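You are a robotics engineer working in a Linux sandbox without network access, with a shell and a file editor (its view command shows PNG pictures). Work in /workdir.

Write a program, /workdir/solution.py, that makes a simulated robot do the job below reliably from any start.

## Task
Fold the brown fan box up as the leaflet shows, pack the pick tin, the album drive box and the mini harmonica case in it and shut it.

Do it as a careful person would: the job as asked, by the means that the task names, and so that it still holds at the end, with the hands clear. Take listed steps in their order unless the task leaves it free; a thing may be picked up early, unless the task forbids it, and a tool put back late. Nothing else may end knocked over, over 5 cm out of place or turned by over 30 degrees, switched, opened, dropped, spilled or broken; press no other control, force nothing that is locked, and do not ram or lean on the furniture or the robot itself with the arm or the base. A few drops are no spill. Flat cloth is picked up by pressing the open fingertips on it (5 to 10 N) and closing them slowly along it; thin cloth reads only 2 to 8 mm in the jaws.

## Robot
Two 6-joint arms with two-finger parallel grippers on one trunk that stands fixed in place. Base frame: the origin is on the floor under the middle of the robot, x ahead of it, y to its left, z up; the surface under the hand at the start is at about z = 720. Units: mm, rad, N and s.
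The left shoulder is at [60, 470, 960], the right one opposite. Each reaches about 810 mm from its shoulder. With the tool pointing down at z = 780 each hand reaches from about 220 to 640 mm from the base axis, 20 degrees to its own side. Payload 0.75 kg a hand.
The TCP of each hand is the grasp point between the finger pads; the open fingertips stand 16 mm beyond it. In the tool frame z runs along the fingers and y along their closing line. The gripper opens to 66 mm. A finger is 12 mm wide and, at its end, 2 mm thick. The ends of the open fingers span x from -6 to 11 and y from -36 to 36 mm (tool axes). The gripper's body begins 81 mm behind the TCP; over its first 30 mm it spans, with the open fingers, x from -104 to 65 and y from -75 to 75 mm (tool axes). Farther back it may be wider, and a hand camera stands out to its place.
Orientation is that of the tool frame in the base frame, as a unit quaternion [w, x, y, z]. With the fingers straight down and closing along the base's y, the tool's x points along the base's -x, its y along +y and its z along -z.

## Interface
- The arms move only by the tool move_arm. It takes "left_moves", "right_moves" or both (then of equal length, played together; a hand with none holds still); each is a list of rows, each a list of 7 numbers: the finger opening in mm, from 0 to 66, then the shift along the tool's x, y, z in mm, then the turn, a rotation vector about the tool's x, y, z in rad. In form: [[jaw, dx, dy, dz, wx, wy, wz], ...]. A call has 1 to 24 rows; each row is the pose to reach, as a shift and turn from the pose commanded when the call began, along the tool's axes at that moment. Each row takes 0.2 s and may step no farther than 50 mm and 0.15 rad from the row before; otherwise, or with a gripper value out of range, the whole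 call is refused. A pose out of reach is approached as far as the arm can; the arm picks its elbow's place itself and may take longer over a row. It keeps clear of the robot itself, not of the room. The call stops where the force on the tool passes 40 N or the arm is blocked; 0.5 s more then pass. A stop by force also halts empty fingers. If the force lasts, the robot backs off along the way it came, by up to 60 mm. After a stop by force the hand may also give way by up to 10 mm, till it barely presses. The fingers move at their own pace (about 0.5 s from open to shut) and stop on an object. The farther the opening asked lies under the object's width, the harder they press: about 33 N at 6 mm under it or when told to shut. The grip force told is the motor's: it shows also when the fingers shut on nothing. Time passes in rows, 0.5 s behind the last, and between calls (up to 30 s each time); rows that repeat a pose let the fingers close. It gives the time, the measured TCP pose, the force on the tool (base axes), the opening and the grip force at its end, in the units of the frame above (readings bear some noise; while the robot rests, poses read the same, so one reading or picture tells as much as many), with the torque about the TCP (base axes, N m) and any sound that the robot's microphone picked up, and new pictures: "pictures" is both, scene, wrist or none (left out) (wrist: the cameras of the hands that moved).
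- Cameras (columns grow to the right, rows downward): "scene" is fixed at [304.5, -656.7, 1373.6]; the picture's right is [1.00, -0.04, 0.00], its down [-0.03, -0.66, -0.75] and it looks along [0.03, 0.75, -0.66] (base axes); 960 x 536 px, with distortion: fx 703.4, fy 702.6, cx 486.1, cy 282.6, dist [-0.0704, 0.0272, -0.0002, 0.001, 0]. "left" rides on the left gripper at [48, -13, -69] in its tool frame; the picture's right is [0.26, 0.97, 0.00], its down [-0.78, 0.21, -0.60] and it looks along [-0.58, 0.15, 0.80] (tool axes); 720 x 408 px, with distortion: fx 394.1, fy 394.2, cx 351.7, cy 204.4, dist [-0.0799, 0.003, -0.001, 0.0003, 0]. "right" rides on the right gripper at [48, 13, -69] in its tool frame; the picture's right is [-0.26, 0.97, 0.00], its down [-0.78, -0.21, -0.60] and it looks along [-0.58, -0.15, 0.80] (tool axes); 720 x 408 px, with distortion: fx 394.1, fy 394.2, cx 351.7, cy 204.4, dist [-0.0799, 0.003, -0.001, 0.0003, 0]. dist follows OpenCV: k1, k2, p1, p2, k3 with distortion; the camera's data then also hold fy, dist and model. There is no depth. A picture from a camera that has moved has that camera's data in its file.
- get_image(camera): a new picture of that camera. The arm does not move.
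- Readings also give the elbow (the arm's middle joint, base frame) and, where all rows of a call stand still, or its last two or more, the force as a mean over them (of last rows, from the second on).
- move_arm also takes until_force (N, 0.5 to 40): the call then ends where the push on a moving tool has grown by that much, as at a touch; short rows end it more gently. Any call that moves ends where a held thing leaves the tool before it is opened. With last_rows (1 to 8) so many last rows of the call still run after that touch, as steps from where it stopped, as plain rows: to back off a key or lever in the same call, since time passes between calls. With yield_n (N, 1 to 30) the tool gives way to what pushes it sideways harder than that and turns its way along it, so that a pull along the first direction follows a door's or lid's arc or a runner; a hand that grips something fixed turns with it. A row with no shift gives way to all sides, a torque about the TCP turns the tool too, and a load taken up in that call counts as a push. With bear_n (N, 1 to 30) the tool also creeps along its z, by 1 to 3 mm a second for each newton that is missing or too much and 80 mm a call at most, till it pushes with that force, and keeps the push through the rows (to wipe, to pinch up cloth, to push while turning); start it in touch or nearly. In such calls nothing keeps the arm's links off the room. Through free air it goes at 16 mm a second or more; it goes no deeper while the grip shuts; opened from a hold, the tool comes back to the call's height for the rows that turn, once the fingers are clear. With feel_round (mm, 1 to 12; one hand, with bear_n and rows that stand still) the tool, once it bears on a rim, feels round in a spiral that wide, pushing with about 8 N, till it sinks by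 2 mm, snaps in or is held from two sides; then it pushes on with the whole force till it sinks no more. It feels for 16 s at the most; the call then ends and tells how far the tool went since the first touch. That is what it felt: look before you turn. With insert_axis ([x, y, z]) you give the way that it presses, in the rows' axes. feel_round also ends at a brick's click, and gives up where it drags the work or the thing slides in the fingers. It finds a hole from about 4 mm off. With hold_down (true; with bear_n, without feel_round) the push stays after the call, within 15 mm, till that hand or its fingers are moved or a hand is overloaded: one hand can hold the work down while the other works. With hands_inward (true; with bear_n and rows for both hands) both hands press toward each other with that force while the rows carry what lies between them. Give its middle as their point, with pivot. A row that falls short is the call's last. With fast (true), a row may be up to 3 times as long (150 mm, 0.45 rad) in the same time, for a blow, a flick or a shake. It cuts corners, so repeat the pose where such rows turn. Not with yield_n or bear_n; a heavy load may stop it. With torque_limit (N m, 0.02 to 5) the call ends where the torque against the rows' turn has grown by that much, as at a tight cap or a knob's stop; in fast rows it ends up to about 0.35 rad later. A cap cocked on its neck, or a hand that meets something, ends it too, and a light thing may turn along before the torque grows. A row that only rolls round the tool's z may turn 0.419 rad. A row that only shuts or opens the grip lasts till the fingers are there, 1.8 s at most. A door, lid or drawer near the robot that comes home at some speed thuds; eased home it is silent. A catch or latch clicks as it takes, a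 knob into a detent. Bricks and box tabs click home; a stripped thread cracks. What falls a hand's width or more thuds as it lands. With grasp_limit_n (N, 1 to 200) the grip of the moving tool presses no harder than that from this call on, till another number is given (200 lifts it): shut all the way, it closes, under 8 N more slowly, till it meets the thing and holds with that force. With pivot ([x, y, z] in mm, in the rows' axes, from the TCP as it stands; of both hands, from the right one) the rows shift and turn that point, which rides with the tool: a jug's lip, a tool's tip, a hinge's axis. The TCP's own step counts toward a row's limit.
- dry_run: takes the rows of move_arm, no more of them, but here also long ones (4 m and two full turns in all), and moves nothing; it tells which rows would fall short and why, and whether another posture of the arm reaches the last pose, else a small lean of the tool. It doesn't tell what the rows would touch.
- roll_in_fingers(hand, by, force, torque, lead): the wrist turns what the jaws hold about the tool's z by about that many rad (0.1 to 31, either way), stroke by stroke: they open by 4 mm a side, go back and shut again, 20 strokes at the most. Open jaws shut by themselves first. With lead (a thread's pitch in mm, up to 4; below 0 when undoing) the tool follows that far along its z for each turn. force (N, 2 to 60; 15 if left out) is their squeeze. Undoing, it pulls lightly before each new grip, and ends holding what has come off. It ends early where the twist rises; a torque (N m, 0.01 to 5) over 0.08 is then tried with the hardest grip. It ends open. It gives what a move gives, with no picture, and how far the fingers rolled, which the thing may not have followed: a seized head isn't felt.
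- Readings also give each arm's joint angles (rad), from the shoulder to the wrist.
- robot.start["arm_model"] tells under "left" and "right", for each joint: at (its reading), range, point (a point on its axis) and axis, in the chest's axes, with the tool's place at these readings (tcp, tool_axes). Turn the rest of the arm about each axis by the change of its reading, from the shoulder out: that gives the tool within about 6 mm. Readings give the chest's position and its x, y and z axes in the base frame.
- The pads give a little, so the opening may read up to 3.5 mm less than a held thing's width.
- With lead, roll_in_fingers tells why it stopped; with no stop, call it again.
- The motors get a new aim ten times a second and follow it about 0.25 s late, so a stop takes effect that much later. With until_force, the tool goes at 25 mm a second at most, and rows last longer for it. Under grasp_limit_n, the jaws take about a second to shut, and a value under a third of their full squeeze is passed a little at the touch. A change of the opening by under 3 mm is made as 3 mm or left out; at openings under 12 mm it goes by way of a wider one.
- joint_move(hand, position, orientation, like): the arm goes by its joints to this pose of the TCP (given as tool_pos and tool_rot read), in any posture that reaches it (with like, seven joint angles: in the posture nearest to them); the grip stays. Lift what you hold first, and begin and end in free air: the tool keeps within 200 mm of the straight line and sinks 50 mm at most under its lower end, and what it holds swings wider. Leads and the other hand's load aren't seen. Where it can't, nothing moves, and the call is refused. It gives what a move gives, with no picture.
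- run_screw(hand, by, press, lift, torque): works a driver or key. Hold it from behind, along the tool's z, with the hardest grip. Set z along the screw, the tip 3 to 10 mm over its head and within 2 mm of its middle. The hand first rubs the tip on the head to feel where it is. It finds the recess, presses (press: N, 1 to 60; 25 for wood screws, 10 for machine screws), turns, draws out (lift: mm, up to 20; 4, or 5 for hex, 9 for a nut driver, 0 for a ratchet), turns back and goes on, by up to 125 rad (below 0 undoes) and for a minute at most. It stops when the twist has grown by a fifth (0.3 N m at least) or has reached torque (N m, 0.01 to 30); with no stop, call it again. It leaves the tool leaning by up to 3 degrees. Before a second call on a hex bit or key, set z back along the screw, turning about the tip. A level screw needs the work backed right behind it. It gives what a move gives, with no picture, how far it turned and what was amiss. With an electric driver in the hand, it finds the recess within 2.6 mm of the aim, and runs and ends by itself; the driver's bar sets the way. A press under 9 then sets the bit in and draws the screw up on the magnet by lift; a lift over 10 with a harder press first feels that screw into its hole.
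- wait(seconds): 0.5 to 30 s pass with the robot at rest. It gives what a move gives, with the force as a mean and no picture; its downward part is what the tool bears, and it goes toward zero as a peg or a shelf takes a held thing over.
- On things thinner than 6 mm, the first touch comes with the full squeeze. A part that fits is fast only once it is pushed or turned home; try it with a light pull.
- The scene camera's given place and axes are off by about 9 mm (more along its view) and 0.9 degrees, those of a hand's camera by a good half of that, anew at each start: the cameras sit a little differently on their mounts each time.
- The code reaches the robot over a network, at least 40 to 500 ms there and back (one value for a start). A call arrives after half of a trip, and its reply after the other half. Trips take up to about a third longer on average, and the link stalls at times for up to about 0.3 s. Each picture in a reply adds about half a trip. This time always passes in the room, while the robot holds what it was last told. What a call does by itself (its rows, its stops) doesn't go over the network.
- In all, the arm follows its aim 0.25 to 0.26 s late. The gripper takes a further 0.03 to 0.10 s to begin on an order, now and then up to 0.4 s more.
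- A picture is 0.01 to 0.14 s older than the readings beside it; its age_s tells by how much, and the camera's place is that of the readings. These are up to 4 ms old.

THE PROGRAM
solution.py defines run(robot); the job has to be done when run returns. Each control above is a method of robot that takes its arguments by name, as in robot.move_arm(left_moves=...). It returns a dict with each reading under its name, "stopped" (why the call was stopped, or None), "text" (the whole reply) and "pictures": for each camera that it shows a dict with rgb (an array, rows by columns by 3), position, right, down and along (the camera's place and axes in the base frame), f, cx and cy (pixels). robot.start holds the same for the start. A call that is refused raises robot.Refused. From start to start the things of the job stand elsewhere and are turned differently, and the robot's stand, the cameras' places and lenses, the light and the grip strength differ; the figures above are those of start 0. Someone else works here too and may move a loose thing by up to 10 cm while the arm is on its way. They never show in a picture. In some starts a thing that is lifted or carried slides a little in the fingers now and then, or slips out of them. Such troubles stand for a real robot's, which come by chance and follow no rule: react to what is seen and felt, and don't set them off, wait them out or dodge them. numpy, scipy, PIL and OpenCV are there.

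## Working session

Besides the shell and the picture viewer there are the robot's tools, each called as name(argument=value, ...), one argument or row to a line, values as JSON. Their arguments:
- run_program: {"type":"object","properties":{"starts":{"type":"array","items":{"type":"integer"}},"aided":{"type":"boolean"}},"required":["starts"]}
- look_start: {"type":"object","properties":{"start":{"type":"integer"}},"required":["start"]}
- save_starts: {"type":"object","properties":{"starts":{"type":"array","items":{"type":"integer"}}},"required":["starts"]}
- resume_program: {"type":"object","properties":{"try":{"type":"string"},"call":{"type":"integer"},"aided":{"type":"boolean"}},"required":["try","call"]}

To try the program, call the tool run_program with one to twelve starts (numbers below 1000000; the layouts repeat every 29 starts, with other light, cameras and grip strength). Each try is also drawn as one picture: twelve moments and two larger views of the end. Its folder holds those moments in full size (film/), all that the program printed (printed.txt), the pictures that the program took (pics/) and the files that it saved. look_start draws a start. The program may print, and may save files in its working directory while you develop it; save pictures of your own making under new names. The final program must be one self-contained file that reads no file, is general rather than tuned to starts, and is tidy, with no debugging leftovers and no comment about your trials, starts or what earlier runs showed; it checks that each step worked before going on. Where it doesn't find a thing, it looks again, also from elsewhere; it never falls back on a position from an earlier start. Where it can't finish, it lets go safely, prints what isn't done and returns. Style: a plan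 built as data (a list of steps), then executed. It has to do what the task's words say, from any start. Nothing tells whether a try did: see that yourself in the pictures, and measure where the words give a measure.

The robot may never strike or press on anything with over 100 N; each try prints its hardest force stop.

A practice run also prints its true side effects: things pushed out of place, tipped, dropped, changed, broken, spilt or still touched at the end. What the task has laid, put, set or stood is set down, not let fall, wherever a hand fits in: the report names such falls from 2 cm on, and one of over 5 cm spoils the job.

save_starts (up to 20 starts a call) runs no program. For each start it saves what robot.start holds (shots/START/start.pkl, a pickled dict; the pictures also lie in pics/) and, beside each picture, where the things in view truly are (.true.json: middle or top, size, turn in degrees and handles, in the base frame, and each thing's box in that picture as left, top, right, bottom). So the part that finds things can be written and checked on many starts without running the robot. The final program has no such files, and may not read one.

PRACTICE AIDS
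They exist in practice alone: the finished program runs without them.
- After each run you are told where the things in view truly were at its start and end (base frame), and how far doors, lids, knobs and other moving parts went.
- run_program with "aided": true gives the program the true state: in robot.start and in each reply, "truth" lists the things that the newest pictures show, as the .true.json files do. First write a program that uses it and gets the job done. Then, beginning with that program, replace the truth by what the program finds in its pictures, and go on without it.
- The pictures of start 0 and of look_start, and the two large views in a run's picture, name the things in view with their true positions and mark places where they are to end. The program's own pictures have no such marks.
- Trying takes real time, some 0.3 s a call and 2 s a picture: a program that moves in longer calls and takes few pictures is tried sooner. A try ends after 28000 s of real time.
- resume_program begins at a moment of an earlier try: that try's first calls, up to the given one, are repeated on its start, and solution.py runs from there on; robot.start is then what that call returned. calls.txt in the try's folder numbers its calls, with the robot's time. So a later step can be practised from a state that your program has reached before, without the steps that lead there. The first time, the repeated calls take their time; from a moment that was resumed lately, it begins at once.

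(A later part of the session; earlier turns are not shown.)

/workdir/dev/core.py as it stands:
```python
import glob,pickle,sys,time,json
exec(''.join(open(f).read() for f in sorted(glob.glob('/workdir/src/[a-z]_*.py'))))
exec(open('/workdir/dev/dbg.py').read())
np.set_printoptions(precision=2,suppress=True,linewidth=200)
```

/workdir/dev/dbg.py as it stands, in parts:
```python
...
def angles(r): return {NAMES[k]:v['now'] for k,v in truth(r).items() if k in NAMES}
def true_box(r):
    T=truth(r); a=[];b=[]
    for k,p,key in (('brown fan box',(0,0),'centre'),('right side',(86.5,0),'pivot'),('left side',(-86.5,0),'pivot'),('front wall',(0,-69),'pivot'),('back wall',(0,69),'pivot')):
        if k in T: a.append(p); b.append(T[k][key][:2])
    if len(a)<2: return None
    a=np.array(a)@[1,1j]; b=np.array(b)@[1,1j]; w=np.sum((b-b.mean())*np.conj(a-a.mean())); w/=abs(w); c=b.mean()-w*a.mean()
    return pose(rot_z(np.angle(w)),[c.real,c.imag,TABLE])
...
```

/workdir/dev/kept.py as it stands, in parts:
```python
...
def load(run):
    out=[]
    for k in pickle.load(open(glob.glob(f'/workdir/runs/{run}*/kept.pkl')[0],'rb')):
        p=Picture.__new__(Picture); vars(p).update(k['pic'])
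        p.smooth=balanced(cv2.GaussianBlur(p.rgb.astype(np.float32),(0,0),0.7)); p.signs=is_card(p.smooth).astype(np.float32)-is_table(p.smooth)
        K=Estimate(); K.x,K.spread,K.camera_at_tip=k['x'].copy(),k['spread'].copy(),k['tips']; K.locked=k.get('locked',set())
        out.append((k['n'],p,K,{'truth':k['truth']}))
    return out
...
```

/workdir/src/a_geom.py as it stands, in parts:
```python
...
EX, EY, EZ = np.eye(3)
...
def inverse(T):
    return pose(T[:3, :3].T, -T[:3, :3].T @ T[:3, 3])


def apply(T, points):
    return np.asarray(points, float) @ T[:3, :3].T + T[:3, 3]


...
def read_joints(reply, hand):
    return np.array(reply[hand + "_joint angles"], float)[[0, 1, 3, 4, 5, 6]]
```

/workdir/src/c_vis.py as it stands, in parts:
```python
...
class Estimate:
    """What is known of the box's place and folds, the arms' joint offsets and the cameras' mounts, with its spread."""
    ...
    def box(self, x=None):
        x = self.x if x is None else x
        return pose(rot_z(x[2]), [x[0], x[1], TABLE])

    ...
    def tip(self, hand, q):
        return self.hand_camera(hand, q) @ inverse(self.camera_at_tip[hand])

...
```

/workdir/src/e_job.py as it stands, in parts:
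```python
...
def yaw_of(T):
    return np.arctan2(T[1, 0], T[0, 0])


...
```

```bash
cd /workdir/dev && cat > ed.py <<'E'
from core import *
import os
FULL={'s-':'side-','s+':'side+','w+':'wing+','w-':'wing-','flap':'flap'}
for st in sys.argv[2:] or FULL:
  for f in sorted(glob.glob(f'/workdir/runs/{sys.argv[1]}*/log.pkl')):
    d=os.path.dirname(f); S=sorted((pickle.loads(v)['n'],k) for k,v in pickle.load(open(d+'/states.pkl','rb')).items())
    L=[l for l in pickle.load(open(f,'rb')) if [k for n,k in S if n<l['n']][-1]==st and len(l['hs'])==2]
    if not L: continue
    s=f"{st} {d.split('/')[-1][9:]} {L[0]['n']}: "; h='left' if L[0]['arms']['left']['jaw']>30 else 'right'; B0=true_box(L[0]['r'])
    K=Estimate(); K.x,K.camera_at_tip=L[0]['known']; out=EY if st=='flap' else EX*int(st[-1]+'1'); hinge={'s':86.5,'w':82,'f':245.4}[st[0]]
    for i,l in enumerate(L[:15]):
        if i in(3,4,9,10,11,12,13): continue
        a=angles(l['r']).get(FULL[st],np.nan); T=inverse(K.box())@K.tip(h,read_joints(l['r'],h)); p=T[:3,3]+T[:3,1]*np.sign(T[:3,1]@out)*l['r'][h+'_width']/2
        s+=f"({p@out-hinge:.0f},{p[2]:.0f})"+(f"{a:.0f}° " if i>1 else ' ')
        if i==2 and B0 is not None and true_box(l['r']) is not None:
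            D=inverse(B0)@true_box(l['r']); c=out*hinge+EY*184*(st[0]=='w'); s+=f"[mv{(apply(D,c)-c)@out:.0f} {np.degrees(yaw_of(D)):.0f}] "
    print(s,h[0],'F',np.round(K.box()[:3,:3].T@L[1]['r'][h+'_ft_force']).astype(int))
E
python ed.py 085
```

```text
s- 33 98: (54,1) (50,1) (36,30)38° [mv-1 1] (-5,38)98° (-26,27)138° (-31,23)146° (-34,19)154° (-35,15)160°  r F [-17  -8  13]
s- 34 94: (54,-1) (47,-0) (32,35)47° [mv-1 -1] (-5,35)98° (-28,24)140° (-31,20)149° (-35,14)160° (-35,13)161°  l F [-20   9  12]
s- 35 81: (53,2) (49,2) (33,37)47° [mv1 -1] (-6,35)103° (-25,25)140° (-28,21)149° (-31,15)160° (-31,14)161°  l F [-20   8  16]
s- 37 82: (54,0) (48,-1) (23,37)61° [mv-0 -1] (-6,35)102° (-26,25)139° (-31,21)148° (-34,14)160° (-35,13)161°  l F [-20  10  11]
s- 42 122: (53,0) (50,0) (31,35)45° [mv-1 -3] (-2,36)91° (-26,26)136° (-30,21)146° (-33,19)152° (-33,18)153°  l F [-18   4  15]
s- 43 93: (55,1) (52,0) (32,36)48° [mv0 -3] (-4,36)98° (-25,24)140° (-30,20)149° (-33,14)160° (-34,14)161°  l F [-20   8  17]
s- 44 82: (54,2) (49,1) (29,33)47° [mv-4 -4] (-6,36)93° (-29,26)137° (-33,22)146° (-36,18)154° (-37,14)160°  l F [-19   6  16]
s- 46 90: (53,0) (49,0) (34,34)47° [mv2 -1] (-4,33)103° (-25,25)140° (-29,20)150° (-32,15)161° (-33,14)161°  l F [-20  11  13]
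s- 47 110: (53,1) (50,1) (32,34)44° [mv-1 -3] (-3,37)94° (-28,26)138° (-32,22)148° (-35,16)159° (-35,14)160°  l F [-19   5  13]
s- 48 105: (54,1) (49,1) (30,37)48° [mv-2 -2] (-5,36)96° (-27,26)138° (-31,21)147° (-34,15)159° (-35,14)161°  l F [-19   3  11]
s- 49 94: (53,0) (48,1) (29,36)47° [mv-2 -3] (-7,37)95° (-30,26)138° (-34,21)149° (-37,14)161° (-38,14)160°  l F [-19   7  17]
s- 50 98: (53,0) (51,-0) (35,35)46° [mv1 1] (-3,36)97° (-25,25)138° (-28,21)148° (-32,15)159° (-33,13)161°  r F [-19  -9  12]
s+ 33 118: (53,2) (48,1) (-21,20)9° [mv0 -3] (-5,33)102° (-28,31)136° (-33,26)146° (-37,20)154° (-36,16)161°  r F [10 -3  2]
s+ 34 114: (53,-1) (48,-0) (29,38)52° [mv-3 2] (-6,35)102° (-27,30)135° (-33,24)144° (-35,21)151° (-38,14)161°  l F [14  2  2]
s+ 35 101: (52,1) (50,1) (33,36)47° [mv-2 2] (-5,34)101° (-26,29)135° (-30,24)144° (-33,21)150° (-36,14)161°  l F [25 -6  2]
s+ 37 102: (54,-0) (48,-1) (31,36)51° [mv-1 1] (-7,34)104° (-29,30)136° (-34,24)146° (-36,20)153° (-38,14)161°  l F [13  4  4]
s+ 42 156: (51,-1) (49,-1) (30,37)53° [mv-2 1] (-5,35)101° (-28,28)137° (-32,23)145° (-35,19)152° (-37,13)161°  l F [15  2 -1]
s+ 43 113: (52,-1) (49,-1) (29,38)54° [mv-1 1] (-6,35)103° (-27,29)136° (-32,23)144° (-35,19)152° (-36,14)161°  l F [19  0  0]
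s+ 44 116: (51,-0) (48,-0) (30,37)51° [mv-3 2] (-6,34)101° (-28,29)135° (-33,24)144° (-35,21)151° (-37,15)161°  l F [16  0  1]
s+ 46 110: (53,-0) (51,1) (34,36)49° [mv-0 1] (-5,34)102° (-26,29)135° (-30,24)144° (-32,22)150° (-35,14)161°  l F [25 -6  2]
s+ 47 144: (51,-2) (48,-1) (28,37)54° [mv-1 1] (-6,35)101° (-29,29)136° (-33,24)145° (-36,19)152° (-38,14)161°  l F [24 -3  0]
s+ 48 125: (52,-0) (48,-0) (12,29)73° [mv-3 2] (-6,36)99° (-29,28)135° (-34,24)144° (-36,20)150° (-39,13)161°  l F [16  1  0]
s+ 49 114: (51,-2) (47,-2) (28,37)52° [mv-3 2] (-6,36)101° (-30,29)135° (-35,24)145° (-37,20)152° (-38,13)161°  l F [17  1  0]
s+ 50 118: (51,-3) (46,-2) (28,36)52° [mv-3 -3] (-10,34)105° (-31,28)136° (-36,23)146° (-40,18)153° (-40,13)161°  r F [18  1  0]
w+ 33 252: (43,-1) (40,-0) (-11,20)16° [mv2 1] (-7,29)109° (-29,23)145° (-51,2)85° (-51,5)83° (-38,1)83°  l F [19  1  0]
w+ 34 254: (45,1) (40,1) (-9,22)17° [mv3 1] (-5,30)111° (-28,22)150° (-48,3)83° (-52,5)82° (-37,3)82°  l F [19 -1  0]
w+ 35 243: (45,1) (40,2) (-7,28)19° [mv-1 1] (-6,30)106° (-25,22)145° (-38,9)172° (-36,8)172° (-31,8)172°  l F [15  2  1]
w+ 37 223: (45,1) (41,1) (-7,23)18° [mv6 0] (-3,31)112° (-26,23)150° (-51,3)78° (-51,5)78° (-36,2)78°  l F [15  1  1]
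w+ 43 242: (43,-1) (40,-0) (-7,24)19° [mv2 1] (-6,31)112° (-27,22)148° (-47,3)83° (-49,5)82° (-37,1)82°  l F [16  0 -1]
w+ 44 243: (42,-0) (40,1) (-8,20)15° [mv6 1] (-7,31)117° (-31,21)153° (-45,3)78° (-50,6)78° (-35,3)78°  l F [17  0  1]
w+ 46 232: (44,2) (42,1) (-8,27)18° [mv2 1] (-4,30)109° (-25,23)146° (-47,3)93° (-51,4)85° (-38,4)85°  l F [16  1  0]
w+ 47 273: (43,-1) (40,-1) (-7,21)16° [mv3 0] (-7,30)110° (-28,21)148° (-46,2)86° (-49,5)83° (-36,1)83°  l F [15  1 -2]
w+ 48 274: (46,1) (39,0) (9,26)74° [mv-3 1] (-7,31)100° (-26,22)139° (-41,8)172° (-38,7)172° (-32,6)172°  l F [18  0  0]
w+ 49 254: (44,-1) (40,-0) (-6,21)17° [mv7 0] (-6,30)114° (-27,22)149° (-47,2)80° (-50,4)80° (-37,2)80°  l F [14  2  1]
w+ 50 249: (44,-1) (40,-1) (-18,24)19° [mv5 1] (-6,29)112° (-31,20)153° (-46,1)82° (-56,5)81° (-43,1)81°  l F [17  0  1]
w- 33 301: (45,1) (42,1) (28,23)34° [mv-4 -5] (-5,30)92° (-25,20)142° (-32,9)170° (-33,8)172° (-29,7)172°  l F [-18   8  19]
w- 34 305: (46,1) (43,1) (28,25)38° [mv-3 -5] (-1,28)88° (-23,19)142° (-30,8)169° (-31,7)172° (-29,7)172°  l F [-18   4  17]
w- 35 265: (45,2) (43,2) (30,24)34° [mv-3 -6] (-1,30)88° (-23,21)141° (-30,11)167° (-30,9)172° (-30,8)172°  l F [-19   5  20]
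w- 37 280: (46,1) (44,2) (28,24)37° [mv-4 -5] (-2,30)87° (-22,20)139° (-29,9)167° (-31,7)172° (-30,8)172°  l F [-18   5  17]
w- 43 303: (46,2) (46,1) (29,26)38° [mv-2 -5] (0,30)86° (-22,20)141° (-30,11)164° (-31,8)172° (-31,7)172°  l F [-20   6  20]
w- 44 294: (46,2) (44,1) (26,24)35° [mv-6 -7] (-2,28)84° (-22,20)136° (-30,10)166° (-32,7)172° (-29,7)172°  l F [-20   5  17]
w- 46 252: (46,2) (45,1) (32,22)32° [mv1 -5] (-3,30)92° (-22,20)142° (-31,9)170° (-31,8)172° (-30,8)172°  l F [-22   5  16]
w- 47 322: (46,2) (45,1) (29,23)34° [mv-2 -5] (0,29)85° (-23,20)140° (-30,10)167° (-30,8)172° (-30,7)172°  l F [-21   5  17]
w- 48 296: (46,2) (42,2) (26,25)37° [mv-6 -5] (-3,28)86° (-25,20)139° (-31,9)168° (-32,7)172° (-31,7)172°  l F [-16   1  10]
w- 49 311: (46,2) (44,2) (28,25)37° [mv-1 -5] (-1,30)85° (-23,19)140° (-29,9)169° (-29,7)172° (-30,8)172°  l F [-21   9  23]
w- 50 308: (45,3) (44,2) (26,24)35° [mv-7 -8] (-2,31)84° (-22,20)136° (-33,11)166° (-32,8)172° (-30,7)172°  l F [-21   9  21]
flap 33 321: (44,-1) (38,-1) (27,26)44° [mv-0 -1] (-5,27)96°  l F [ 0 13  6]
flap 34 327: (44,-1) (40,-1) (26,29)50° [mv3 -0] (-3,25)101°  l F [-7 15  7]
flap 35 285: (43,-0) (40,-0) (28,29)49° [mv2 -0] (-2,27)100°  l F [-6 15  9]
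flap 37 300: (45,-0) (39,-0) (28,27)45° [mv3 -0] (-4,27)100°  l F [-7 15  9]
flap 43 323: (43,-1) (40,-1) (25,30)53° [mv2 -0] (-2,26)99°  l F [-5 15  5]
flap 44 314: (45,-1) (38,-0) (25,28)47° [mv1 -0] (-6,27)101°  l F [-9 16 10]
flap 46 272: (42,-0) (41,-0) (30,28)47° [mv3 -0] (-3,26)102°  l F [-8 17 10]
flap 47 342: (43,-1) (40,-0) (26,30)50° [mv3 -0] (-3,26)98°  l F [-3 13  8]
flap 48 316: (44,-1) (39,-1) (23,31)53° [mv1 -1] (-6,25)101°  l F [-6 16 11]
flap 49 331: (46,-1) (40,-1) (28,28)46° [mv3 -1] (-4,26)100°  l F [-5 15  9]
flap 50 328: (44,-0) (38,-0) (26,30)49° [mv1 0] (-5,26)101°  l F [-7 16  9]
```

```bash
cd /workdir/dev && sed -n '/== w+/,/== w-/p' ../runs/085_start46/full.txt | cut -c1-170;  sed -n '/== flap/,/== tin/p' ../runs/085_start46/full.txt | cut -c1-170; sed -n '/== shut/,$p' ../runs/085_start46/full.txt | cut -c1-170 | head -40; echo; sed -n '/== shut/,$p' ../runs/085_start33/full.txt | cut -c1-170 | head -50
```

```text
== w+ @ 214
   see l312/0/13   off[-4.3 -4.7] -0.7
   see l133/0/1   off[-3.8 -4.5] -0.4
234 l [ 42 156  33] e[-37 -23  -3] F[ 3 -5 -3] w66 | w+=18 
237 l [ 46 179  35] e[-5 -1 -1] F[12 -3 -6] w66 | w+=109 
238 l [ 25 176  28] e[-6 -4  2] F[ 6 -1  2] w66 | w+=146 
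239 l [  3 175  10] e[-25  -5 -13] F[3 0 3] w66 | w+=93 
240 l [ -1 170  11] e[-34  -9 -14] F[-6  4  2] w66 | w+=85 
   see l93/0/6   off[-5.3 -3.2] -0.5
== w- @ 250
== flap @ 270
274 l [ -3 243  35] e[-3  1 -1] F[-5 13  2] w66 | flap=47 
275 l [ -1 263  17] e[-1  1 -1] F[ 2 -1  2] w66 | flap=20 
277 l [ -3 210  33] e[-3 -4 -2] F[-8  9  1] w66 | flap=102 
278 l [  0 217 120] e[0 2 0] F[-1  0 -5] w66 | flap=51 
   see l53/0/1   off[-0.6 -6.1] 0.4
== back @ 280
285 r [  1 -65  14] e[1 0 0] F[ 0 -1  6] w9 | top=82 box[0 3] 0 tilt 1 
289 l [ -2 209  64] e[-2  0 -3] F[-7  2  2] w0 r [  1 -66  14] e[ 1 -1  0] F[-5 -6  3] w8 | lid=12 box[0 4] 0 tilt 6 
291 l [  0  27 134] e[ 0  2 -3] F[-6  8  1] w0 | lid=22 back=90 box[2 3] 0 tilt 6 
293 l [  2 258 151] e[2 0 1] F[ 7 -2 -3] w0 | be+=88 box[2 4] 0 tilt 4 
295 r [  0 -64 122] e[0 1 2] F[ 0  0 -4] w30 | lid=8 
296 l [-79 442 322] e[ 0 -1  2] F[-1  0 -5] w0 | back=41 
   see r163/0/1   off[-4.2 -2.6] -0.4
== tin @ 298
== shut @ 347
351 l [ -4  66 149] e[-4 -2 -3] F[-5  7  1] w0 | lid=14 
352 l [ -4  20 105] e[-4 -1  1] F[-4  6  5] w0 | lid=39 back=90 
353 l [ 14   3 103] e[14  5 16] F[-9 22 22] w0 | lid=41 fe+=91 fe-=91 w+=82 pic->[44  6 11] y89 alb->[ 2  8 12] y91 min->[-45   8  13] y90 box[ 20 -13] -2 
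354 r [  0 -86  80] e[ 0  0 -2] F[-5 -4  3] w0 | fe-=90 w+=77 be-=108 pic->[44  6 11] y88 alb->[ 2  8 12] y91 min->[-45   7  13] y89 box[ 20 -16] -2 
355 r [-11 -46  63] e[-11   9   1] F[-4 -5  3] w0 | flap=49 box[ 20 -17] -2 
356 l [ 18 -11 101] e[18 -2 30] F[-10  22  29] w0 | flap=40 pic->[44  7 11] y89 alb->[ 2  8 12] y92 min->[-45   5  13] y90 box[ 24 -27] -1 
357 r [   0 -139  120] e[0 1 0] F[ 6  3 -4] w0 | w+=75 be+=108 box[ 25 -29] -1 
358 l [  2   1 118] e[ 2  1 -2] F[ 7 -5 -4] w0 | lid=28 flap=41 back=78 be-=91 be+=89 pic->[44  7 11] y91 alb->[ 2  8 12] y94 min->[-45   5  13] y92 box[ 22 -56] 1 
359 l [ -2 443 322] e[0 1 2] F[ 6 -1  3] w0 | s+=89 be+=86 back=47 box[ 22 -56] 1 
360 r [-103   15  134] e[-1  0 -1] F[-3 -8  1] w0 | lid=21 box[ 22 -56] 1 
   see r- NO 
   see r50/54/1 NO 
   see r30/192/9 NO 
   see r139/47/6   off[-4.5 -4. ] -0.4 flap=86±2(41) lid=88±25(21) back=93±1(47) w+=86±2(75)
   see s- NO 
   see r82/25/1   off[-4.3 -1.9] -0.6 flap=86±2(41) lid=88±25(21) back=93±1(47) w+=86±2(75)
   see r127/27/0   off[-5.4 -2.8] -0.5 lid=2±2(21) flap=86±2(41) back=93±1(47) w+=86±2(75)
!! FAILED shut 370 the lid stands at 2 degrees
   see r15/71/0 NO 
   see r- NO 
   see r79/162/10 NO 
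   see r37/124/9 NO 
   see s- NO 
   see l49/162/19 NO 
   see l125/91/15 NO 
   see s95/69/3 NO 
!! recover failed the box is not to be seen
385 r [ -2 -65  25] e[-2  0 -2] F[-2 -1  4] w9 | inner=98 fe+=90 box[5 3] 0 tilt 1 
386 r [ -1 -66  25] e[-1 -1 -2] F[-4 -5  0] w9 |  pic->[44  6 12] y91 t1 alb->[ 2  8 13] y94 t1 min->[-44   4  14] y93 t1 box[4 2] 1 tilt 1 
387 r [  0 -64  26] e[ 0  1 -1] F[-5 -4  2] w30 | back=46 
   see r178/150/3 NO 
   see r69/224/19 NO 
   see r151/125/2 NO 
   see r58/93/9 NO 
   see s30/13/0 NO 
   see l194/192/10 NO 
   see l195/191/10 NO 
   see s101/185/5 NO 
!! FAILED shut 395 the box is not to be seen

== shut @ 403
405 r [ -1 -74  36] e[-1 -1 -2] F[-4 -3  2] w0 |  pic->[44  9 11] y-91 alb->[ 0  9 12] y-90 min->[-47   8  13] y-89 
407 l [ -4  66 151] e[-4 -2 -1] F[-3  4  1] w0 | lid=14 back=83 
408 l [ -3  19 104] e[-3 -2  0] F[-2  5  4] w0 | top=86 lid=38 back=90 pic->[44  9 11] y-91 alb->[ 0  9 12] y-90 min->[-47   8  13] y-89 
409 l [-3 -1 83] e[-3  2 -3] F[-4  7  4] w0 | lid=62 
411 r [ -1 -62  55] e[-1 -7 -7] F[ -2 -10  -2] w0 | lid=59 flap=90 pic->[43  9 11] y-91 alb->[-1  8 12] y-90 
412 l [  3 -14  87] e[ 3 -5 16] F[-6 11 19] w0 | lid=57 flap=116 pic->[43  8 11] y-94 alb->[-1  8 12] y-92 min->[-48   8  13] y-91 box[  3 -19] -2 
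413 r [   0 -141  120] e[ 0 -1  0] F[ 5  3 -4] w0 | lid=74 back=88 flap=60 box[  3 -19] -2 
414 l [ -1   1 118] e[-1  1 -2] F[ 4 -6 -5] w0 | lid=52 flap=59 back=71 pic->[44  9 11] y-93 alb->[ 0  8 12] y-91 min->[-47   8  13] y-90 box[  3 -34] -2 
415 l [ -3 463 322] e[ 0 -1  2] F[ 6 -2  1] w0 | lid=40 box[  3 -34] -2 
416 r [-97  11 139] e[ 0  1 -1] F[-3 -7 -1] w0 | back=50 box[  3 -34] -2 
   see r27/83/1 NO 
   see r132/13/5   off[ 2.9 -2. ] 0.1 flap=86±2(59) lid=-0±2(40) back=93±1(50) w+=-0±9(103)
!! FAILED shut 417 the lid stands at -0 degrees
419 r [  11 -327  322] e[0 1 2] F[5 2 1] w66 |  pic->[43  8 11] y-96 alb->[-1  9 12] y-94 min->[-48   7  13] y-93 box[2 4] -3 
   see r164/46/5   off[ 1.6 -1.5] 0.3 flap=86±2(59) lid=-0±2(41) w+=-0±9(103) back=93±2(50)
427 r [  1 -65  26] e[ 1  0 -1] F[-4 -5  3] w9 |  pic->[44  9 11] y-91 alb->[ 0  9 12] y-90 min->[-47   8  13] y-88 
   see r155/78/2 NO 
   see r65/125/4 NO 
   see r277/14/23   off[ 4.5 -0.5] 0.1 flap=86±2(59) w+=120±10(103) lid=-4±2(41) w-=107±1(102) back=84±1(50)
   see s274/1/4   off[ 1.9 -2.1] 0.2 flap=86±2(59) w+=120±10(103) lid=-4±2(41) w-=107±1(102) back=84±1(50)
437 l [ -3  67 150] e[-3 -2 -2] F[-3  4  2] w0 | lid=45 back=60 
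438 l [ -2  15 115] e[-2 -6 11] F[-6  7 13] w0 | lid=60 w-=108 w+=104 back=72 be-=98 be+=93 pic->[44  9 11] y-91 alb->[ 0  9 12] y-90 min->[-47   9  13] y-89 
439 l [-5 -2 85] e[-5  0 -1] F[-4  5  3] w0 | lid=68 w-=103 back=84 w+=103 be-=92 be+=89 s-=92 
441 r [ -4 -57  57] e[-4 -2 -5] F[-3 -9 -2] w0 | lid=65 flap=95 back=87 
442 l [ -3 -10  70] e[-3 -1 -1] F[-4  9  9] w0 | flap=122 lid=79 be-=90 
443 r [   0 -142  118] e[ 0 -2 -2] F[ 5  3 -4] w0 | lid=81 flap=93 
444 l [  1   1 119] e[ 1  1 -1] F[ 5 -7 -4] w0 | lid=87 flap=91 
   see r201/0/3   off[0.5 0.5] 0.1 w-=107±2(102) flap=86±2(91) w+=120±10(102)
449 r [  2 -58  50] e[2 0 0] F[ 2  3 -4] w0 | top=88 flap=86 inner=92 lid=93 pic->[44  9 11] y-92 
   see r213/0/2   off[ 1.3 -1.2] 0.3 w-=107±2(102) top=82±1(88) w+=120±10(102)
   see r263/0/1   off[ 3.3 -2.2] 0.1 w-=107±2(102) top=82±1(88) w+=120±10(102)
== clear @ 454
== end @ 458
s-=92 be-=90 fe-=90 s+=92 be+=89 fe+=90 inner=92 top=88 front=90 w+=103 w-=103 flap=86 lid=93 back=87
```

```bash
cd /workdir && cp -r src keep/src_2225 && wc -l src/* && cat src/e_job.py | sed -n 1,420p
```

```text
  147 src/a_geom.py
  102 src/b_box.py
  394 src/c_vis.py
  160 src/d_move.py
  781 src/e_job.py
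   49 src/z_plan.py
 1633 total


# --------------------------------------------------------------- the steps

PARK = vec(0.2, -0.3, 1.9, 0, 1.4, 0.2)
OTHER = {"left": "right", "right": "left"}
INWARD = {"left": -1, "right": 1}       # along the box's y, from a hand's side toward the other's
HOLD = 14.0
EDGE_PUSH = 8.0
DRAG = 3.0
CREEP = 0.15                            # how much farther than the card a finger that slides it goes
NEAR_SIDE_X, WORK_X = 392.0, 348.0
PRESS_LEANS = (16, 10), (4, 10), (-8, 10), (-8, 18), (-8, 26), (-8, 34)    # fingers that lean back dig in when pushed ahead
TOE_IN = 8.0                            # so that a leaning finger meets an edge with its lowest corner
FROM_ASIDE = {"lean": (-10, 0), "camera": -EX}
PACK_LEAN, ROW_END = 12.0, 64.0
BODY = np.array([(x, y, -97) for x in (-110, 60) for y in (-75, 75)] + [(0, -36, 0), (0, 36, 0)])
SHELF_X, SHELF_Z = 180.0, 860.0         # the arms stand on a shelf that the hands have to keep off


def tool(lean, camera):
    """Tool axes: the hand leans by (x, y) degrees from straight down and has its camera on the given side."""
    z = -vec(*np.tan(np.radians(lean)), 1)
    return aim(z, np.cross(z, camera))


def raised(T, height):
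    return pose(p=EZ * height) @ T


def yaw_of(T):
    return np.arctan2(T[1, 0], T[0, 0])


class Job(Rig):
    def __init__(self, robot):
        super().__init__(robot)
        self.held, self.last_seen, self.low = set(), {}, None

    def way(self, point, axes, jaw=0, push=(0, 0, 0), pace=25.0, press=0.0):
        """A waypoint given in the box frame."""
        B = self.known.box()
        return Way(B @ pose(axes, point), jaw, B[:3, :3] @ np.asarray(push, float), pace, press)

    def local(self, hand):
        """Where the fingertips are in the box frame."""
        return (inverse(self.known.box()) @ self.tip(hand))[:3, 3]

    def shelf_gap(self, hand, tip, spare=8):
        """How far a pose keeps the hand off the shelf, both as seen and as the robot reckons;
        minus infinity unless it is in reach with so much to spare."""
        q = self.known.joints(hand, tip, REACH - spare)
        if q is None:
            return -np.inf
        corners = np.r_[apply(tip, BODY), apply(chain(hand, q)[0], BODY + TIP)]
        return corners[corners[:, 2] < SHELF_Z, 0].min(initial=np.inf) - SHELF_X

    def near_x(self, hand, y, overhang):
        """The box's x at which a hand can work so far from its middle on the robot's side."""
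        tip = pose(tool((-5, -INWARD[hand] * 30), EY * INWARD[hand]), (NEAR_SIDE_X - overhang, y, TABLE))
        return np.clip(NEAR_SIDE_X + 18 - self.shelf_gap(hand, tip, 0), WORK_X, NEAR_SIDE_X + 25)

    def within_reach(self, hand, tip):
        """A pose in free air, drawn toward the shoulder as far as the reach asks for."""
        back = unit((shoulder(hand) - tip[:3, 3]) * (1, 1, 0))
        for shift in range(0, 80, 6):
            if self.known.joints(hand, pose(p=back * shift) @ tip, REACH - 3) is not None:
                return pose(p=back * shift) @ tip
        raise Failed(f"the {hand} hand cannot get to {np.round(tip[:3, 3])}")

    def rise(self, hand, height=120.0):
        """Lift a hand clear; one that holds the card goes back along its fingers."""
        at = self.goal(hand)
        way_up = at[:3, 2] / at[2, 2] if hand in self.held else EZ
        self.held.discard(hand)
        now = at[2, 3] - TABLE
        if now < height - 5:
            stages = [pose(p=way_up * (z - now)) @ at for z in (now + 6, 62, height) if z > now]
            self.move(**{hand: [Way(at)] + [Way(self.within_reach(hand, stage)) for stage in stages]})

    def fly(self, hand, tip, height=120.0):
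        """Go to above a pose, over everything."""
        self.rise(hand, min(height, 120))
        self.swing(hand, self.known.joints(hand, self.within_reach(hand, raised(tip, max(0, TABLE + height - tip[2, 3])))))

    def park(self, hand):
        if np.abs(self.arms[hand].q - PARK).max() > 0.05:
            self.rise(hand)
            self.swing(hand, PARK)

    def slant(self, hand, point, axes, least):
        """The least lean at which the hand reaches a point of the box; axes gives the tool's axes for a lean."""
        for lean in range(least, 49, 2):
            if self.known.joints(hand, self.way(point, axes(lean)).tip, REACH - 8) is not None:
                return lean
        raise Failed(f"the {hand} hand cannot reach the box where it lies")

    def hold(self, hand, spot, camera=None):
        """Hold the card down at a spot with the shut fingers, the hand leaning to its own side."""
        def axes(lean):
            return tool((42 - 1.5 * lean, -INWARD[hand] * lean), EY * INWARD[hand] if camera is None else camera)

        R = axes(self.slant(hand, (*spot, 0), axes, 30))
        self.park(OTHER[hand])
        self.fly(hand, self.way((*spot, 0), R).tip)
        self.move(**{hand: [self.way((*spot, 14), R)] + [self.way((*spot, 4), R, pace=4, press=HOLD * u) for u in (0, 0.6, 1)]})
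        self.held.add(hand)

    def work(self, hand, ways, pictures="none", **options):
        """Move a hand while the other, if it holds the card, takes up part of its push."""
        rows = {hand: self.steps(hand, ways)}
        holder = OTHER[hand]
        if holder in self.held:
            rows[holder] = [(self.arms[holder].q, 0, vec(*(-0.7 * push[:2]), 0, HOLD)) for _, _, push in rows[hand]]
        self.play(rows, pictures, **options)

    # ---- looking

    def viewpoint(self, hand, target, distance, lean=(0, 22), camera=None):
        """A pose from which the hand's camera sees target just past the fingertips, or None.
        The lean's y counts toward the hand's own side; it is raised where the reach asks for that."""
        for more in (0, 8, 16, 24):
            R = tool((lean[0], -INWARD[hand] * (lean[1] + more)), EY * INWARD[hand] if camera is None else camera)
            tip = pose(R, target + R @ unit(self.known.camera_at_tip[hand][:3, 3]) * distance)
            if self.shelf_gap(hand, tip) > 10:
                return tip
        return None

    def snap(self, hand, tip=None, cameras="wrist"):
        """Pictures with the jaws open, from a pose or from where the hand is."""
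        if tip is not None:
            self.fly(hand, tip, tip[2, 3] - TABLE)
        self.move(cameras, **{hand: [Way(self.goal(hand), 66)]})
        return [Picture(self.reply, camera) for camera in (hand, "scene") if camera in self.reply["pictures"]]

    def look(self, hand, spot, distance=170.0, cameras="wrist", **stance):
        """Find the box again, looking down on a spot of it; from farther and with the other hand if need be."""
        self.known.loosen_box(4, 2)
        for eye, farther in ((hand, 0), (hand, 130), (OTHER[hand], 130)):
            if OTHER[eye] not in self.held or eye != hand:
                self.park(OTHER[eye])
            tip = self.viewpoint(eye, apply(self.known.box(), (*spot, 0)), distance + farther, **stance)
            if tip is None:
                continue
            pictures = self.snap(eye, tip, "both" if farther else cameras)
            if self.known.see(pictures[0]):
                for picture in pictures[1:]:
                    self.known.see(picture)
                return pictures
            if self.known.find(pictures, 135, 40):
                return pictures
        raise Failed("the box is not to be seen")

    def overview(self):
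        """Pictures of the whole table, from all three cameras."""
        for hand in HANDS:
            self.park(hand)
        pictures = [Picture(self.robot.get_image(camera="scene"), "scene")]
        for hand, x, y in (("right", 340, -90), ("right", 440, -60), ("left", 340, 250), ("left", 450, 220)):
            self.park(OTHER[hand])
            pictures += self.snap(hand, self.viewpoint(hand, vec(x, y, TABLE), 350))
        return pictures

    def survey(self):
        """Find the blank and the free table round it."""
        self.known = Estimate()
        self.known.x[:2] = 380, 150
        pictures = self.overview()
        if not self.known.find(pictures, 225, 180):
            raise Failed("the flat box is not to be seen")
        self.plan_places(self.known.obstacles(pictures + self.calibrate("left")))

    def plan_places(self, obstacles):
        """Find the free part of the table, and choose the box's y within it for the stages of the work."""
        x, y, _ = obstacles.T
        lane, left = (x > 250) & (x < 480), y > apply(self.known.box(), BLANK_MIDDLE)[1]
        self.low, self.high, self.heap = y[lane & ~left].max(initial=-450), y[lane & left].min(initial=660), obstacles[left & (x < 520)]
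        self.ahead = x[(x > 500) & (y > self.low + 80) & (y < self.high - 80)].min(initial=680)
        self.flat_y = self.low + np.clip(self.high - self.low - 302, 188, 200)
        self.roll_y = min(self.flat_y, max(self.low + 98, 20))
        self.lid_y = max(self.low + 86, min(self.high - 400, -20))
        self.pack_y = max(self.lid_y, min(self.high - 340, -60))

    def calibrate(self, hand):
        """Look at the flat blank in several postures, to learn how the arm and its camera truly sit."""
        self.park(OTHER[hand])
        inward, pictures = EY * INWARD[hand], []
        ends = sorted((vec(0, 130, 0), vec(0, -105, 0)), key=lambda end: apply(self.known.box(), end) @ inward)
        for end, x, distance, lean, camera in (
                (0, -60, 130, (0, 25), inward), (1, 50, 150, (-15, 30), inward + EX), (0, 70, 110, (10, 18), inward),
                (0, 0, 190, (0, 25), -EX), (1, -40, 150, (12, 12), inward - EX), (0, 70, 130, (-5, 5), -EX)):
            tip = self.viewpoint(hand, apply(self.known.box(), ends[end]) + EX * x, distance, lean, camera)
            if tip is not None:
                pictures += self.snap(hand, tip)
                if not self.known.see(pictures[-1], 45, 10):
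                    self.known.find(pictures[-1:], 135, 40)
        for y in (56, 110, 0, 160, -50, 200):
            tip = self.viewpoint(hand, apply(self.known.box(), (0, y, 0)) + inward * 25, 60)
            if tip is not None:
                pictures += self.snap(hand, tip)
                fingers = fit_fingers(pictures)
                if fingers is not None:
                    self.known.camera_at_tip[hand] = fingers
                    return pictures
        raise Failed(f"the {hand} fingers are not to be seen over the card")

    # ---- bringing the blank into place

    def middle_for(self, yaws, wish):
        """The place nearest to wish at which the middle of the blank, turned by any of these yaws, leaves it free."""
        corners = np.concatenate([(np.concatenate(SLABS) - BLANK_MIDDLE) @ rot_z(yaw).T for yaw in yaws])
        least, most = self.low + 8 - corners[:, 1].min(), self.high - 22 - corners[:, 1].max()
        y = max(min(max(wish[1], least), most), least - 18)
        return vec(min(wish[0], self.ahead - 12 - corners[:, 0].max()), y, TABLE)

    def pressing(self, hand, path, leans=PRESS_LEANS):
        """Poses of the shut fingers on the card at these points, with the first lean that is in reach; or None."""
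        for ahead, lean in leans:
            R = tool((ahead, -INWARD[hand] * lean), EY * INWARD[hand])
            tips = [pose(R, (*point[:2], TABLE + CARD + 5.5 * sind(lean))) for point in path]
            if all(self.shelf_gap(hand, tip, 12) > 14 for tip in tips):
                return tips
        return None

    def slide(self, **paths):
        """Slide the card under the shut fingers of one hand or both, which go through these poses."""
        ways = {}
        for hand, tips in paths.items():
            pulls = [unit((b - a)[:3, 3] + 1e-6 * EX) * DRAG for a, b in zip(tips, tips[1:])]
            ways[hand] = ([Way(raised(tips[0], 12), 0), Way(tips[0], 0, pace=5), Way(tips[0], 0, press=5)],
                          [Way(tip, 0, pull, 40, 5) for tip, pull in zip(tips, pulls[:1] + pulls)]
                          + [Way(tips[-1], 0, pulls[-1], press=5)] * 2 + [Way(tips[-1], 0, press=5), Way(tips[-1], 0)],
                          [Way(raised(tips[-1], 80), 0)])
        for hand in paths:
            self.fly(hand, ways[hand][0][0].tip, 80)
        for part in range(3):
            self.move(**{hand: ways[hand][part] for hand in paths})

    def shove(self, hand, spot, shift):
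        """Slide the card by a spot of it, at first more sideways than ahead or back."""
        u = np.linspace(0, 1, 2 + int(np.linalg.norm(shift) / 9))
        tips = self.pressing(hand, apply(self.known.box(), spot)[:2] + np.c_[u ** 2, u] * shift * (1 + CREEP))
        if tips is None:
            raise Failed(f"the {hand} hand cannot reach the box")
        self.park(OTHER[hand])
        self.slide(**{hand: tips})
        self.known.x[:2] += shift
        self.known.loosen_box(8, 5)

    def plan_stroke(self, stroke, wish):
        """The blank's pose after it has turned by stroke and neared wish, and the best paths of two fingertips on it."""
        yaw, middle = self.known.x[2], apply(self.known.box(), BLANK_MIDDLE)
        goal = self.middle_for([yaw + stroke], wish)
        u = np.linspace(0, 1, 2 + int((abs(stroke) * 170 + np.linalg.norm(goal - middle)) / 11))
        middles = np.array([self.middle_for(yaw + stroke * (v + vec(0, 0.1)), middle + (goal - middle) * v) for v in u])
        middles += np.outer(np.clip(1 - 4 * u, 0, 1), middle - middles[0])
        boxes = [pose(rot_z(yaw + stroke * v), place) @ pose(p=-BLANK_MIDDLE) for v, place in zip(u, middles)]
        spots = [FACE_POINT]
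        for before, after in zip(boxes, boxes[1:]):
            spots.append(spots[-1] + CREEP * (spots[-1] - apply(inverse(after) @ before, spots[-1])))
        safe = inland(FACE_POINT + 2.5 * (np.array(spots) - FACE_POINT)).min(0) > 11
        paths = np.array([apply(B, points[safe]) for B, points in zip(boxes, spots)]).swapaxes(0, 1)
        apart = (paths[:, None, :, 1] - paths[None, :, :, 1]).min(2)
        tips = functools.cache(lambda hand, k: self.pressing(hand, paths[k]))
        for left, right in sorted(np.argwhere(apart > 150), key=lambda pair: -apart[tuple(pair)]):
            if tips("left", left) and tips("right", right):
                return boxes[-1], tips("left", left), tips("right", right)
        return None

    def wish(self):
        """Where the middle of the blank is to lie."""
        return vec(NEAR_SIDE_X, self.flat_y + BLANK_MIDDLE[1])

    def unhook(self, caught):
        """Hold the blank, tug the cloth off it where it is caught, and lay the cloth back."""
        points = apply(self.known.box(), FACE_POINT[inland(FACE_POINT) > 30])
        points = sorted(points, key=lambda point: np.linalg.norm(point - caught + 250 * EY))
        hold = next(filter(None, (self.pressing("right", [point]) for point in points)), None)
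        pinch = self.pressing("left", [caught + 8 * EY], PRESS_LEANS[2:])
        if hold is None or pinch is None:
            raise Failed("the hands cannot get at the blank and the cloth on it")

        def cloth(pull, height, jaw=0, pace=8.0, twist=0.0):
            return Way(pose(p=(0, pull, height)) @ pinch[0] @ pose(rot_z(twist)), jaw, pace=pace)

        self.park("left")
        self.fly("right", hold[0])
        self.move(right=[Way(raised(hold[0], 12), 0), Way(hold[0], pace=5), Way(hold[0], press=10), Way(hold[0], press=20)])
        self.fly("left", pinch[0], 140)
        self.move(left=[cloth(0, 60, 66, 25), cloth(0, 5, 66)] + [cloth(0, 5)] * 5)
        self.move(left=[cloth(12 * k, 9 + 2 * k, twist=0.7 * (-1) ** k) for k in range(1, 6)] + [cloth(60, 20)] * 3)
        free = self.reply["left_width"] > 1.5 and (self.goal("left") - self.tip("left"))[1, 3] < 10
        self.move(left=[cloth(30, 12 + 15 * free), cloth(5, 12)] + [cloth(5, 12, 50)] * 3 + [cloth(5, 140, 50, 20)])
        self.rise("right")
        if not free:
            raise Failed("the cloth is caught fast on the blank")

    def free_blank(self):
        """Slide the blank to where it has room to turn."""
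        for nearest in (40, 40, 80, 80):
            goal = self.middle_for(self.known.x[2] + vec(-0.3, 0, 0.3), self.wish())
            shift = (goal - apply(self.known.box(), BLANK_MIDDLE))[:2]
            if np.linalg.norm(shift) < nearest and shift[1] > -10:
                return self.calibrate("right")
            depths = inland(apply(inverse(self.known.box()), self.heap))
            if (depths > -3).sum() > 6:
                self.unhook(self.heap[depths > -6].mean(0))
            self.shove("left", BLANK_MIDDLE, shift)
            pictures = self.overview()
            if not self.known.find(pictures, 135, 40):
                raise Failed("the flat box is not to be seen")
            self.plan_places(self.known.obstacles(pictures))
        raise Failed("the blank does not come free")

    def turn_blank(self):
        """Turn the blank, under two fingertips, till its lid points to the left."""
        wish = self.wish()
        for _ in range(10):
            yaw = wrapped(self.known.x[2])
            off = apply(self.known.box(), BLANK_MIDDLE) - self.middle_for([0], wish)
            if abs(yaw) < np.radians(3) and np.abs(off).max() < 7:
                return
            ways_round = [-yaw] + [np.sign(yaw) * 2 * np.pi - yaw] * int(abs(yaw) > 2.4)
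            plans = (self.plan_stroke(np.clip(left, -most, most), wish - (nearer, 0))
                     for nearer in (0, 40) for left in ways_round for most in np.radians((70, 55, 40, 25)))
            plan = next(filter(None, plans), None)
            if plan is None:
                raise Failed("the hands cannot turn the blank where it lies")
            self.park("right")
            self.slide(left=plan[1], right=plan[2])
            self.known.x[:3] = *plan[0][:2, 3], yaw_of(plan[0])
            self.known.loosen_box(10, 8)
            self.look("left", BLANK_MIDDLE[:2], 250, "both")
        raise Failed("the blank would not turn")

    # ---- folding

    def bring(self, x, y, locked=False):
        """Have the middle of the box's floor lie at a place; with no x, at any that is good to work at."""
        x = np.clip(self.known.x[0], WORK_X, NEAR_SIDE_X) if x is None else x
        for _ in range(4):
            shift = (x, y) - self.known.x[:2]
            if np.all(np.abs(shift) < (9, 9 if locked else 14)) and (abs(wrapped(self.known.x[2])) < 0.1 or not locked):
                return
            hand = "left" if self.known.x[1] > -20 else "right"
            if locked:
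                self.carry(x, y)
            else:
                self.shove(hand, vec(0, 15, 0), shift)
            self.look(hand, (0, 20), 230)
        raise Failed("the box would not slide")

    def ready(self, hand, held_at, spot, camera=None):
        """Have the other hand hold the card, and know where it lies under this one."""
        for _ in range(4):
            if OTHER[hand] in self.held and np.linalg.norm(self.local(OTHER[hand]) - (*held_at, 4)) < 14:
                return
            self.hold(OTHER[hand], held_at, camera)
            self.look(hand, spot)
        raise Failed("the box will not keep still")

    def check(self, hand, spot, crease, hoped, least, **stance):
        """Look at a crease that has just been worked."""
        self.known.expect(crease, hoped, 25)
        for distance in (170, 260):
            self.look(hand, spot, distance, **stance)
            if self.known.doubt(crease) < 12:
                break
        if self.known.angle(crease) < least:
            raise Failed(f"the {crease} stands at {self.known.angle(crease):.0f} degrees")

    def meet_edge(self, hand, tip, out, push, down):
        """Set the outer finger on the table beside an edge and slide it up to it; tip is the pose at which
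        it should touch. Gives how much farther out than that it does."""
        out = self.known.box()[:3, :3] @ out
        beside = pose(p=out * 4) @ tip
        self.work(hand, [Way(raised(beside, 7), 66), Way(beside, pace=3), Way(beside, press=down)])
        self.work(hand, [Way(tip, push=-out * push * u, press=max(down * v, 1))
                         for u, v in ((0.3, 1), (0.6, 1), (0.8, 1), (1, 1), (1, 0.7), (1, 0.4), (1, 0), (1, 0))])
        return np.clip((self.tip(hand) - tip)[:3, 3] @ out, -2.5, 2)

    def lift_edge(self, hand, crease, hinge, out, width, axes, spring, press=0.0):
        """Turn a flat panel up by pressing the outer finger's pad against its edge; once it stands off
        the table, get the finger lower behind it and fold it over. spring is the crease's resistance at the edge."""
        across = axes[:, 1] * np.sign(axes[:, 1] @ out)
        corner = 5 * abs(axes[2, 0])
        inward = unit((self.known.box()[:3, 3] - shoulder(hand))[:2]) @ (self.known.box()[:3, :3] @ out)[:2]

        def at(x, z, push=(0, 0, 0), down=0.0, pace=5.0):
            return self.way(hinge + out * x + EZ * (z + corner) - across * 33, axes, 66, push, pace, down)

        def arc(angle, push, bend, below=0.0, radius=width, pace=8.0):
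            spoke = out * cosd(angle) + EZ * sind(angle)
            ahead = EZ * cosd(angle) - out * sind(angle)
            return at(radius * cosd(angle), radius * sind(angle) - below, ahead * bend - spoke * push, pace=pace)

        flat = self.known.angle(crease) < 20 or self.known.doubt(crease) > 12
        self.known.expect(crease, self.known.angle(crease), 25)
        self.fly(hand, at(width + 4, 0).tip)
        if flat:
            hinge = hinge + out * self.meet_edge(hand, at(width, 0).tip, out, EDGE_PUSH, 4.5 + 2.5 * inward)
            self.work(hand, [at(width, 0, -out * EDGE_PUSH, 1)] * 2
                      + [arc(a, EDGE_PUSH, min(spring, a / 16)) for a in (2.5, 5, 8, 11, 14, 18, 23, 28, 34, 40, 46)])
            self.work(hand, [arc(46, 0, 0), arc(31, 0, 0, radius=width + 12, pace=15), at(width + 8, 12, pace=15)])
        self.work(hand, [at(width + 8, 12, pace=25), at(width + 6, 2), *[at(width + 6, 2)] * 2])
        self.work(hand, [at(width - 2, 2, -out * 5 * u) for u in (0.4, 0.8, 1)]
                  + [arc(a, 5, min(spring, a / 16), 9) for a in (18, 24, 30, 36, 42, 48)]
                  + [arc(48 + 42 * u, 5 * (1 - u), spring, 9 + 3 * u) for u in np.arange(1, 7) / 6])
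        if press:
            radius = width - 14
            self.work(hand, [arc(a, 0, spring * 1.2, -2, radius) for a in range(100, 141, 10)])
            for _ in range(8):
                spoke = self.local(hand) + across * 33 - hinge - EZ * (corner + 3)
                reached = np.degrees(np.arctan2(spoke[2], spoke @ out))
                radius += 0.5 * np.clip(width - 10 - np.hypot(spoke[2], spoke @ out), -6, 3)
                self.work(hand, [arc(np.clip(reached + 6, 140, 164), 0, press, -3, radius)] * 3)
            self.work(hand, [arc(a, 0, 0, 0, width - 10 + (164 - a) * 0.25, 15) for a in range(144, 60, -20)])
        self.rise(hand)

    def lift_sideways(self, hand, crease, hinge, width, spring, press, least_lean):
```

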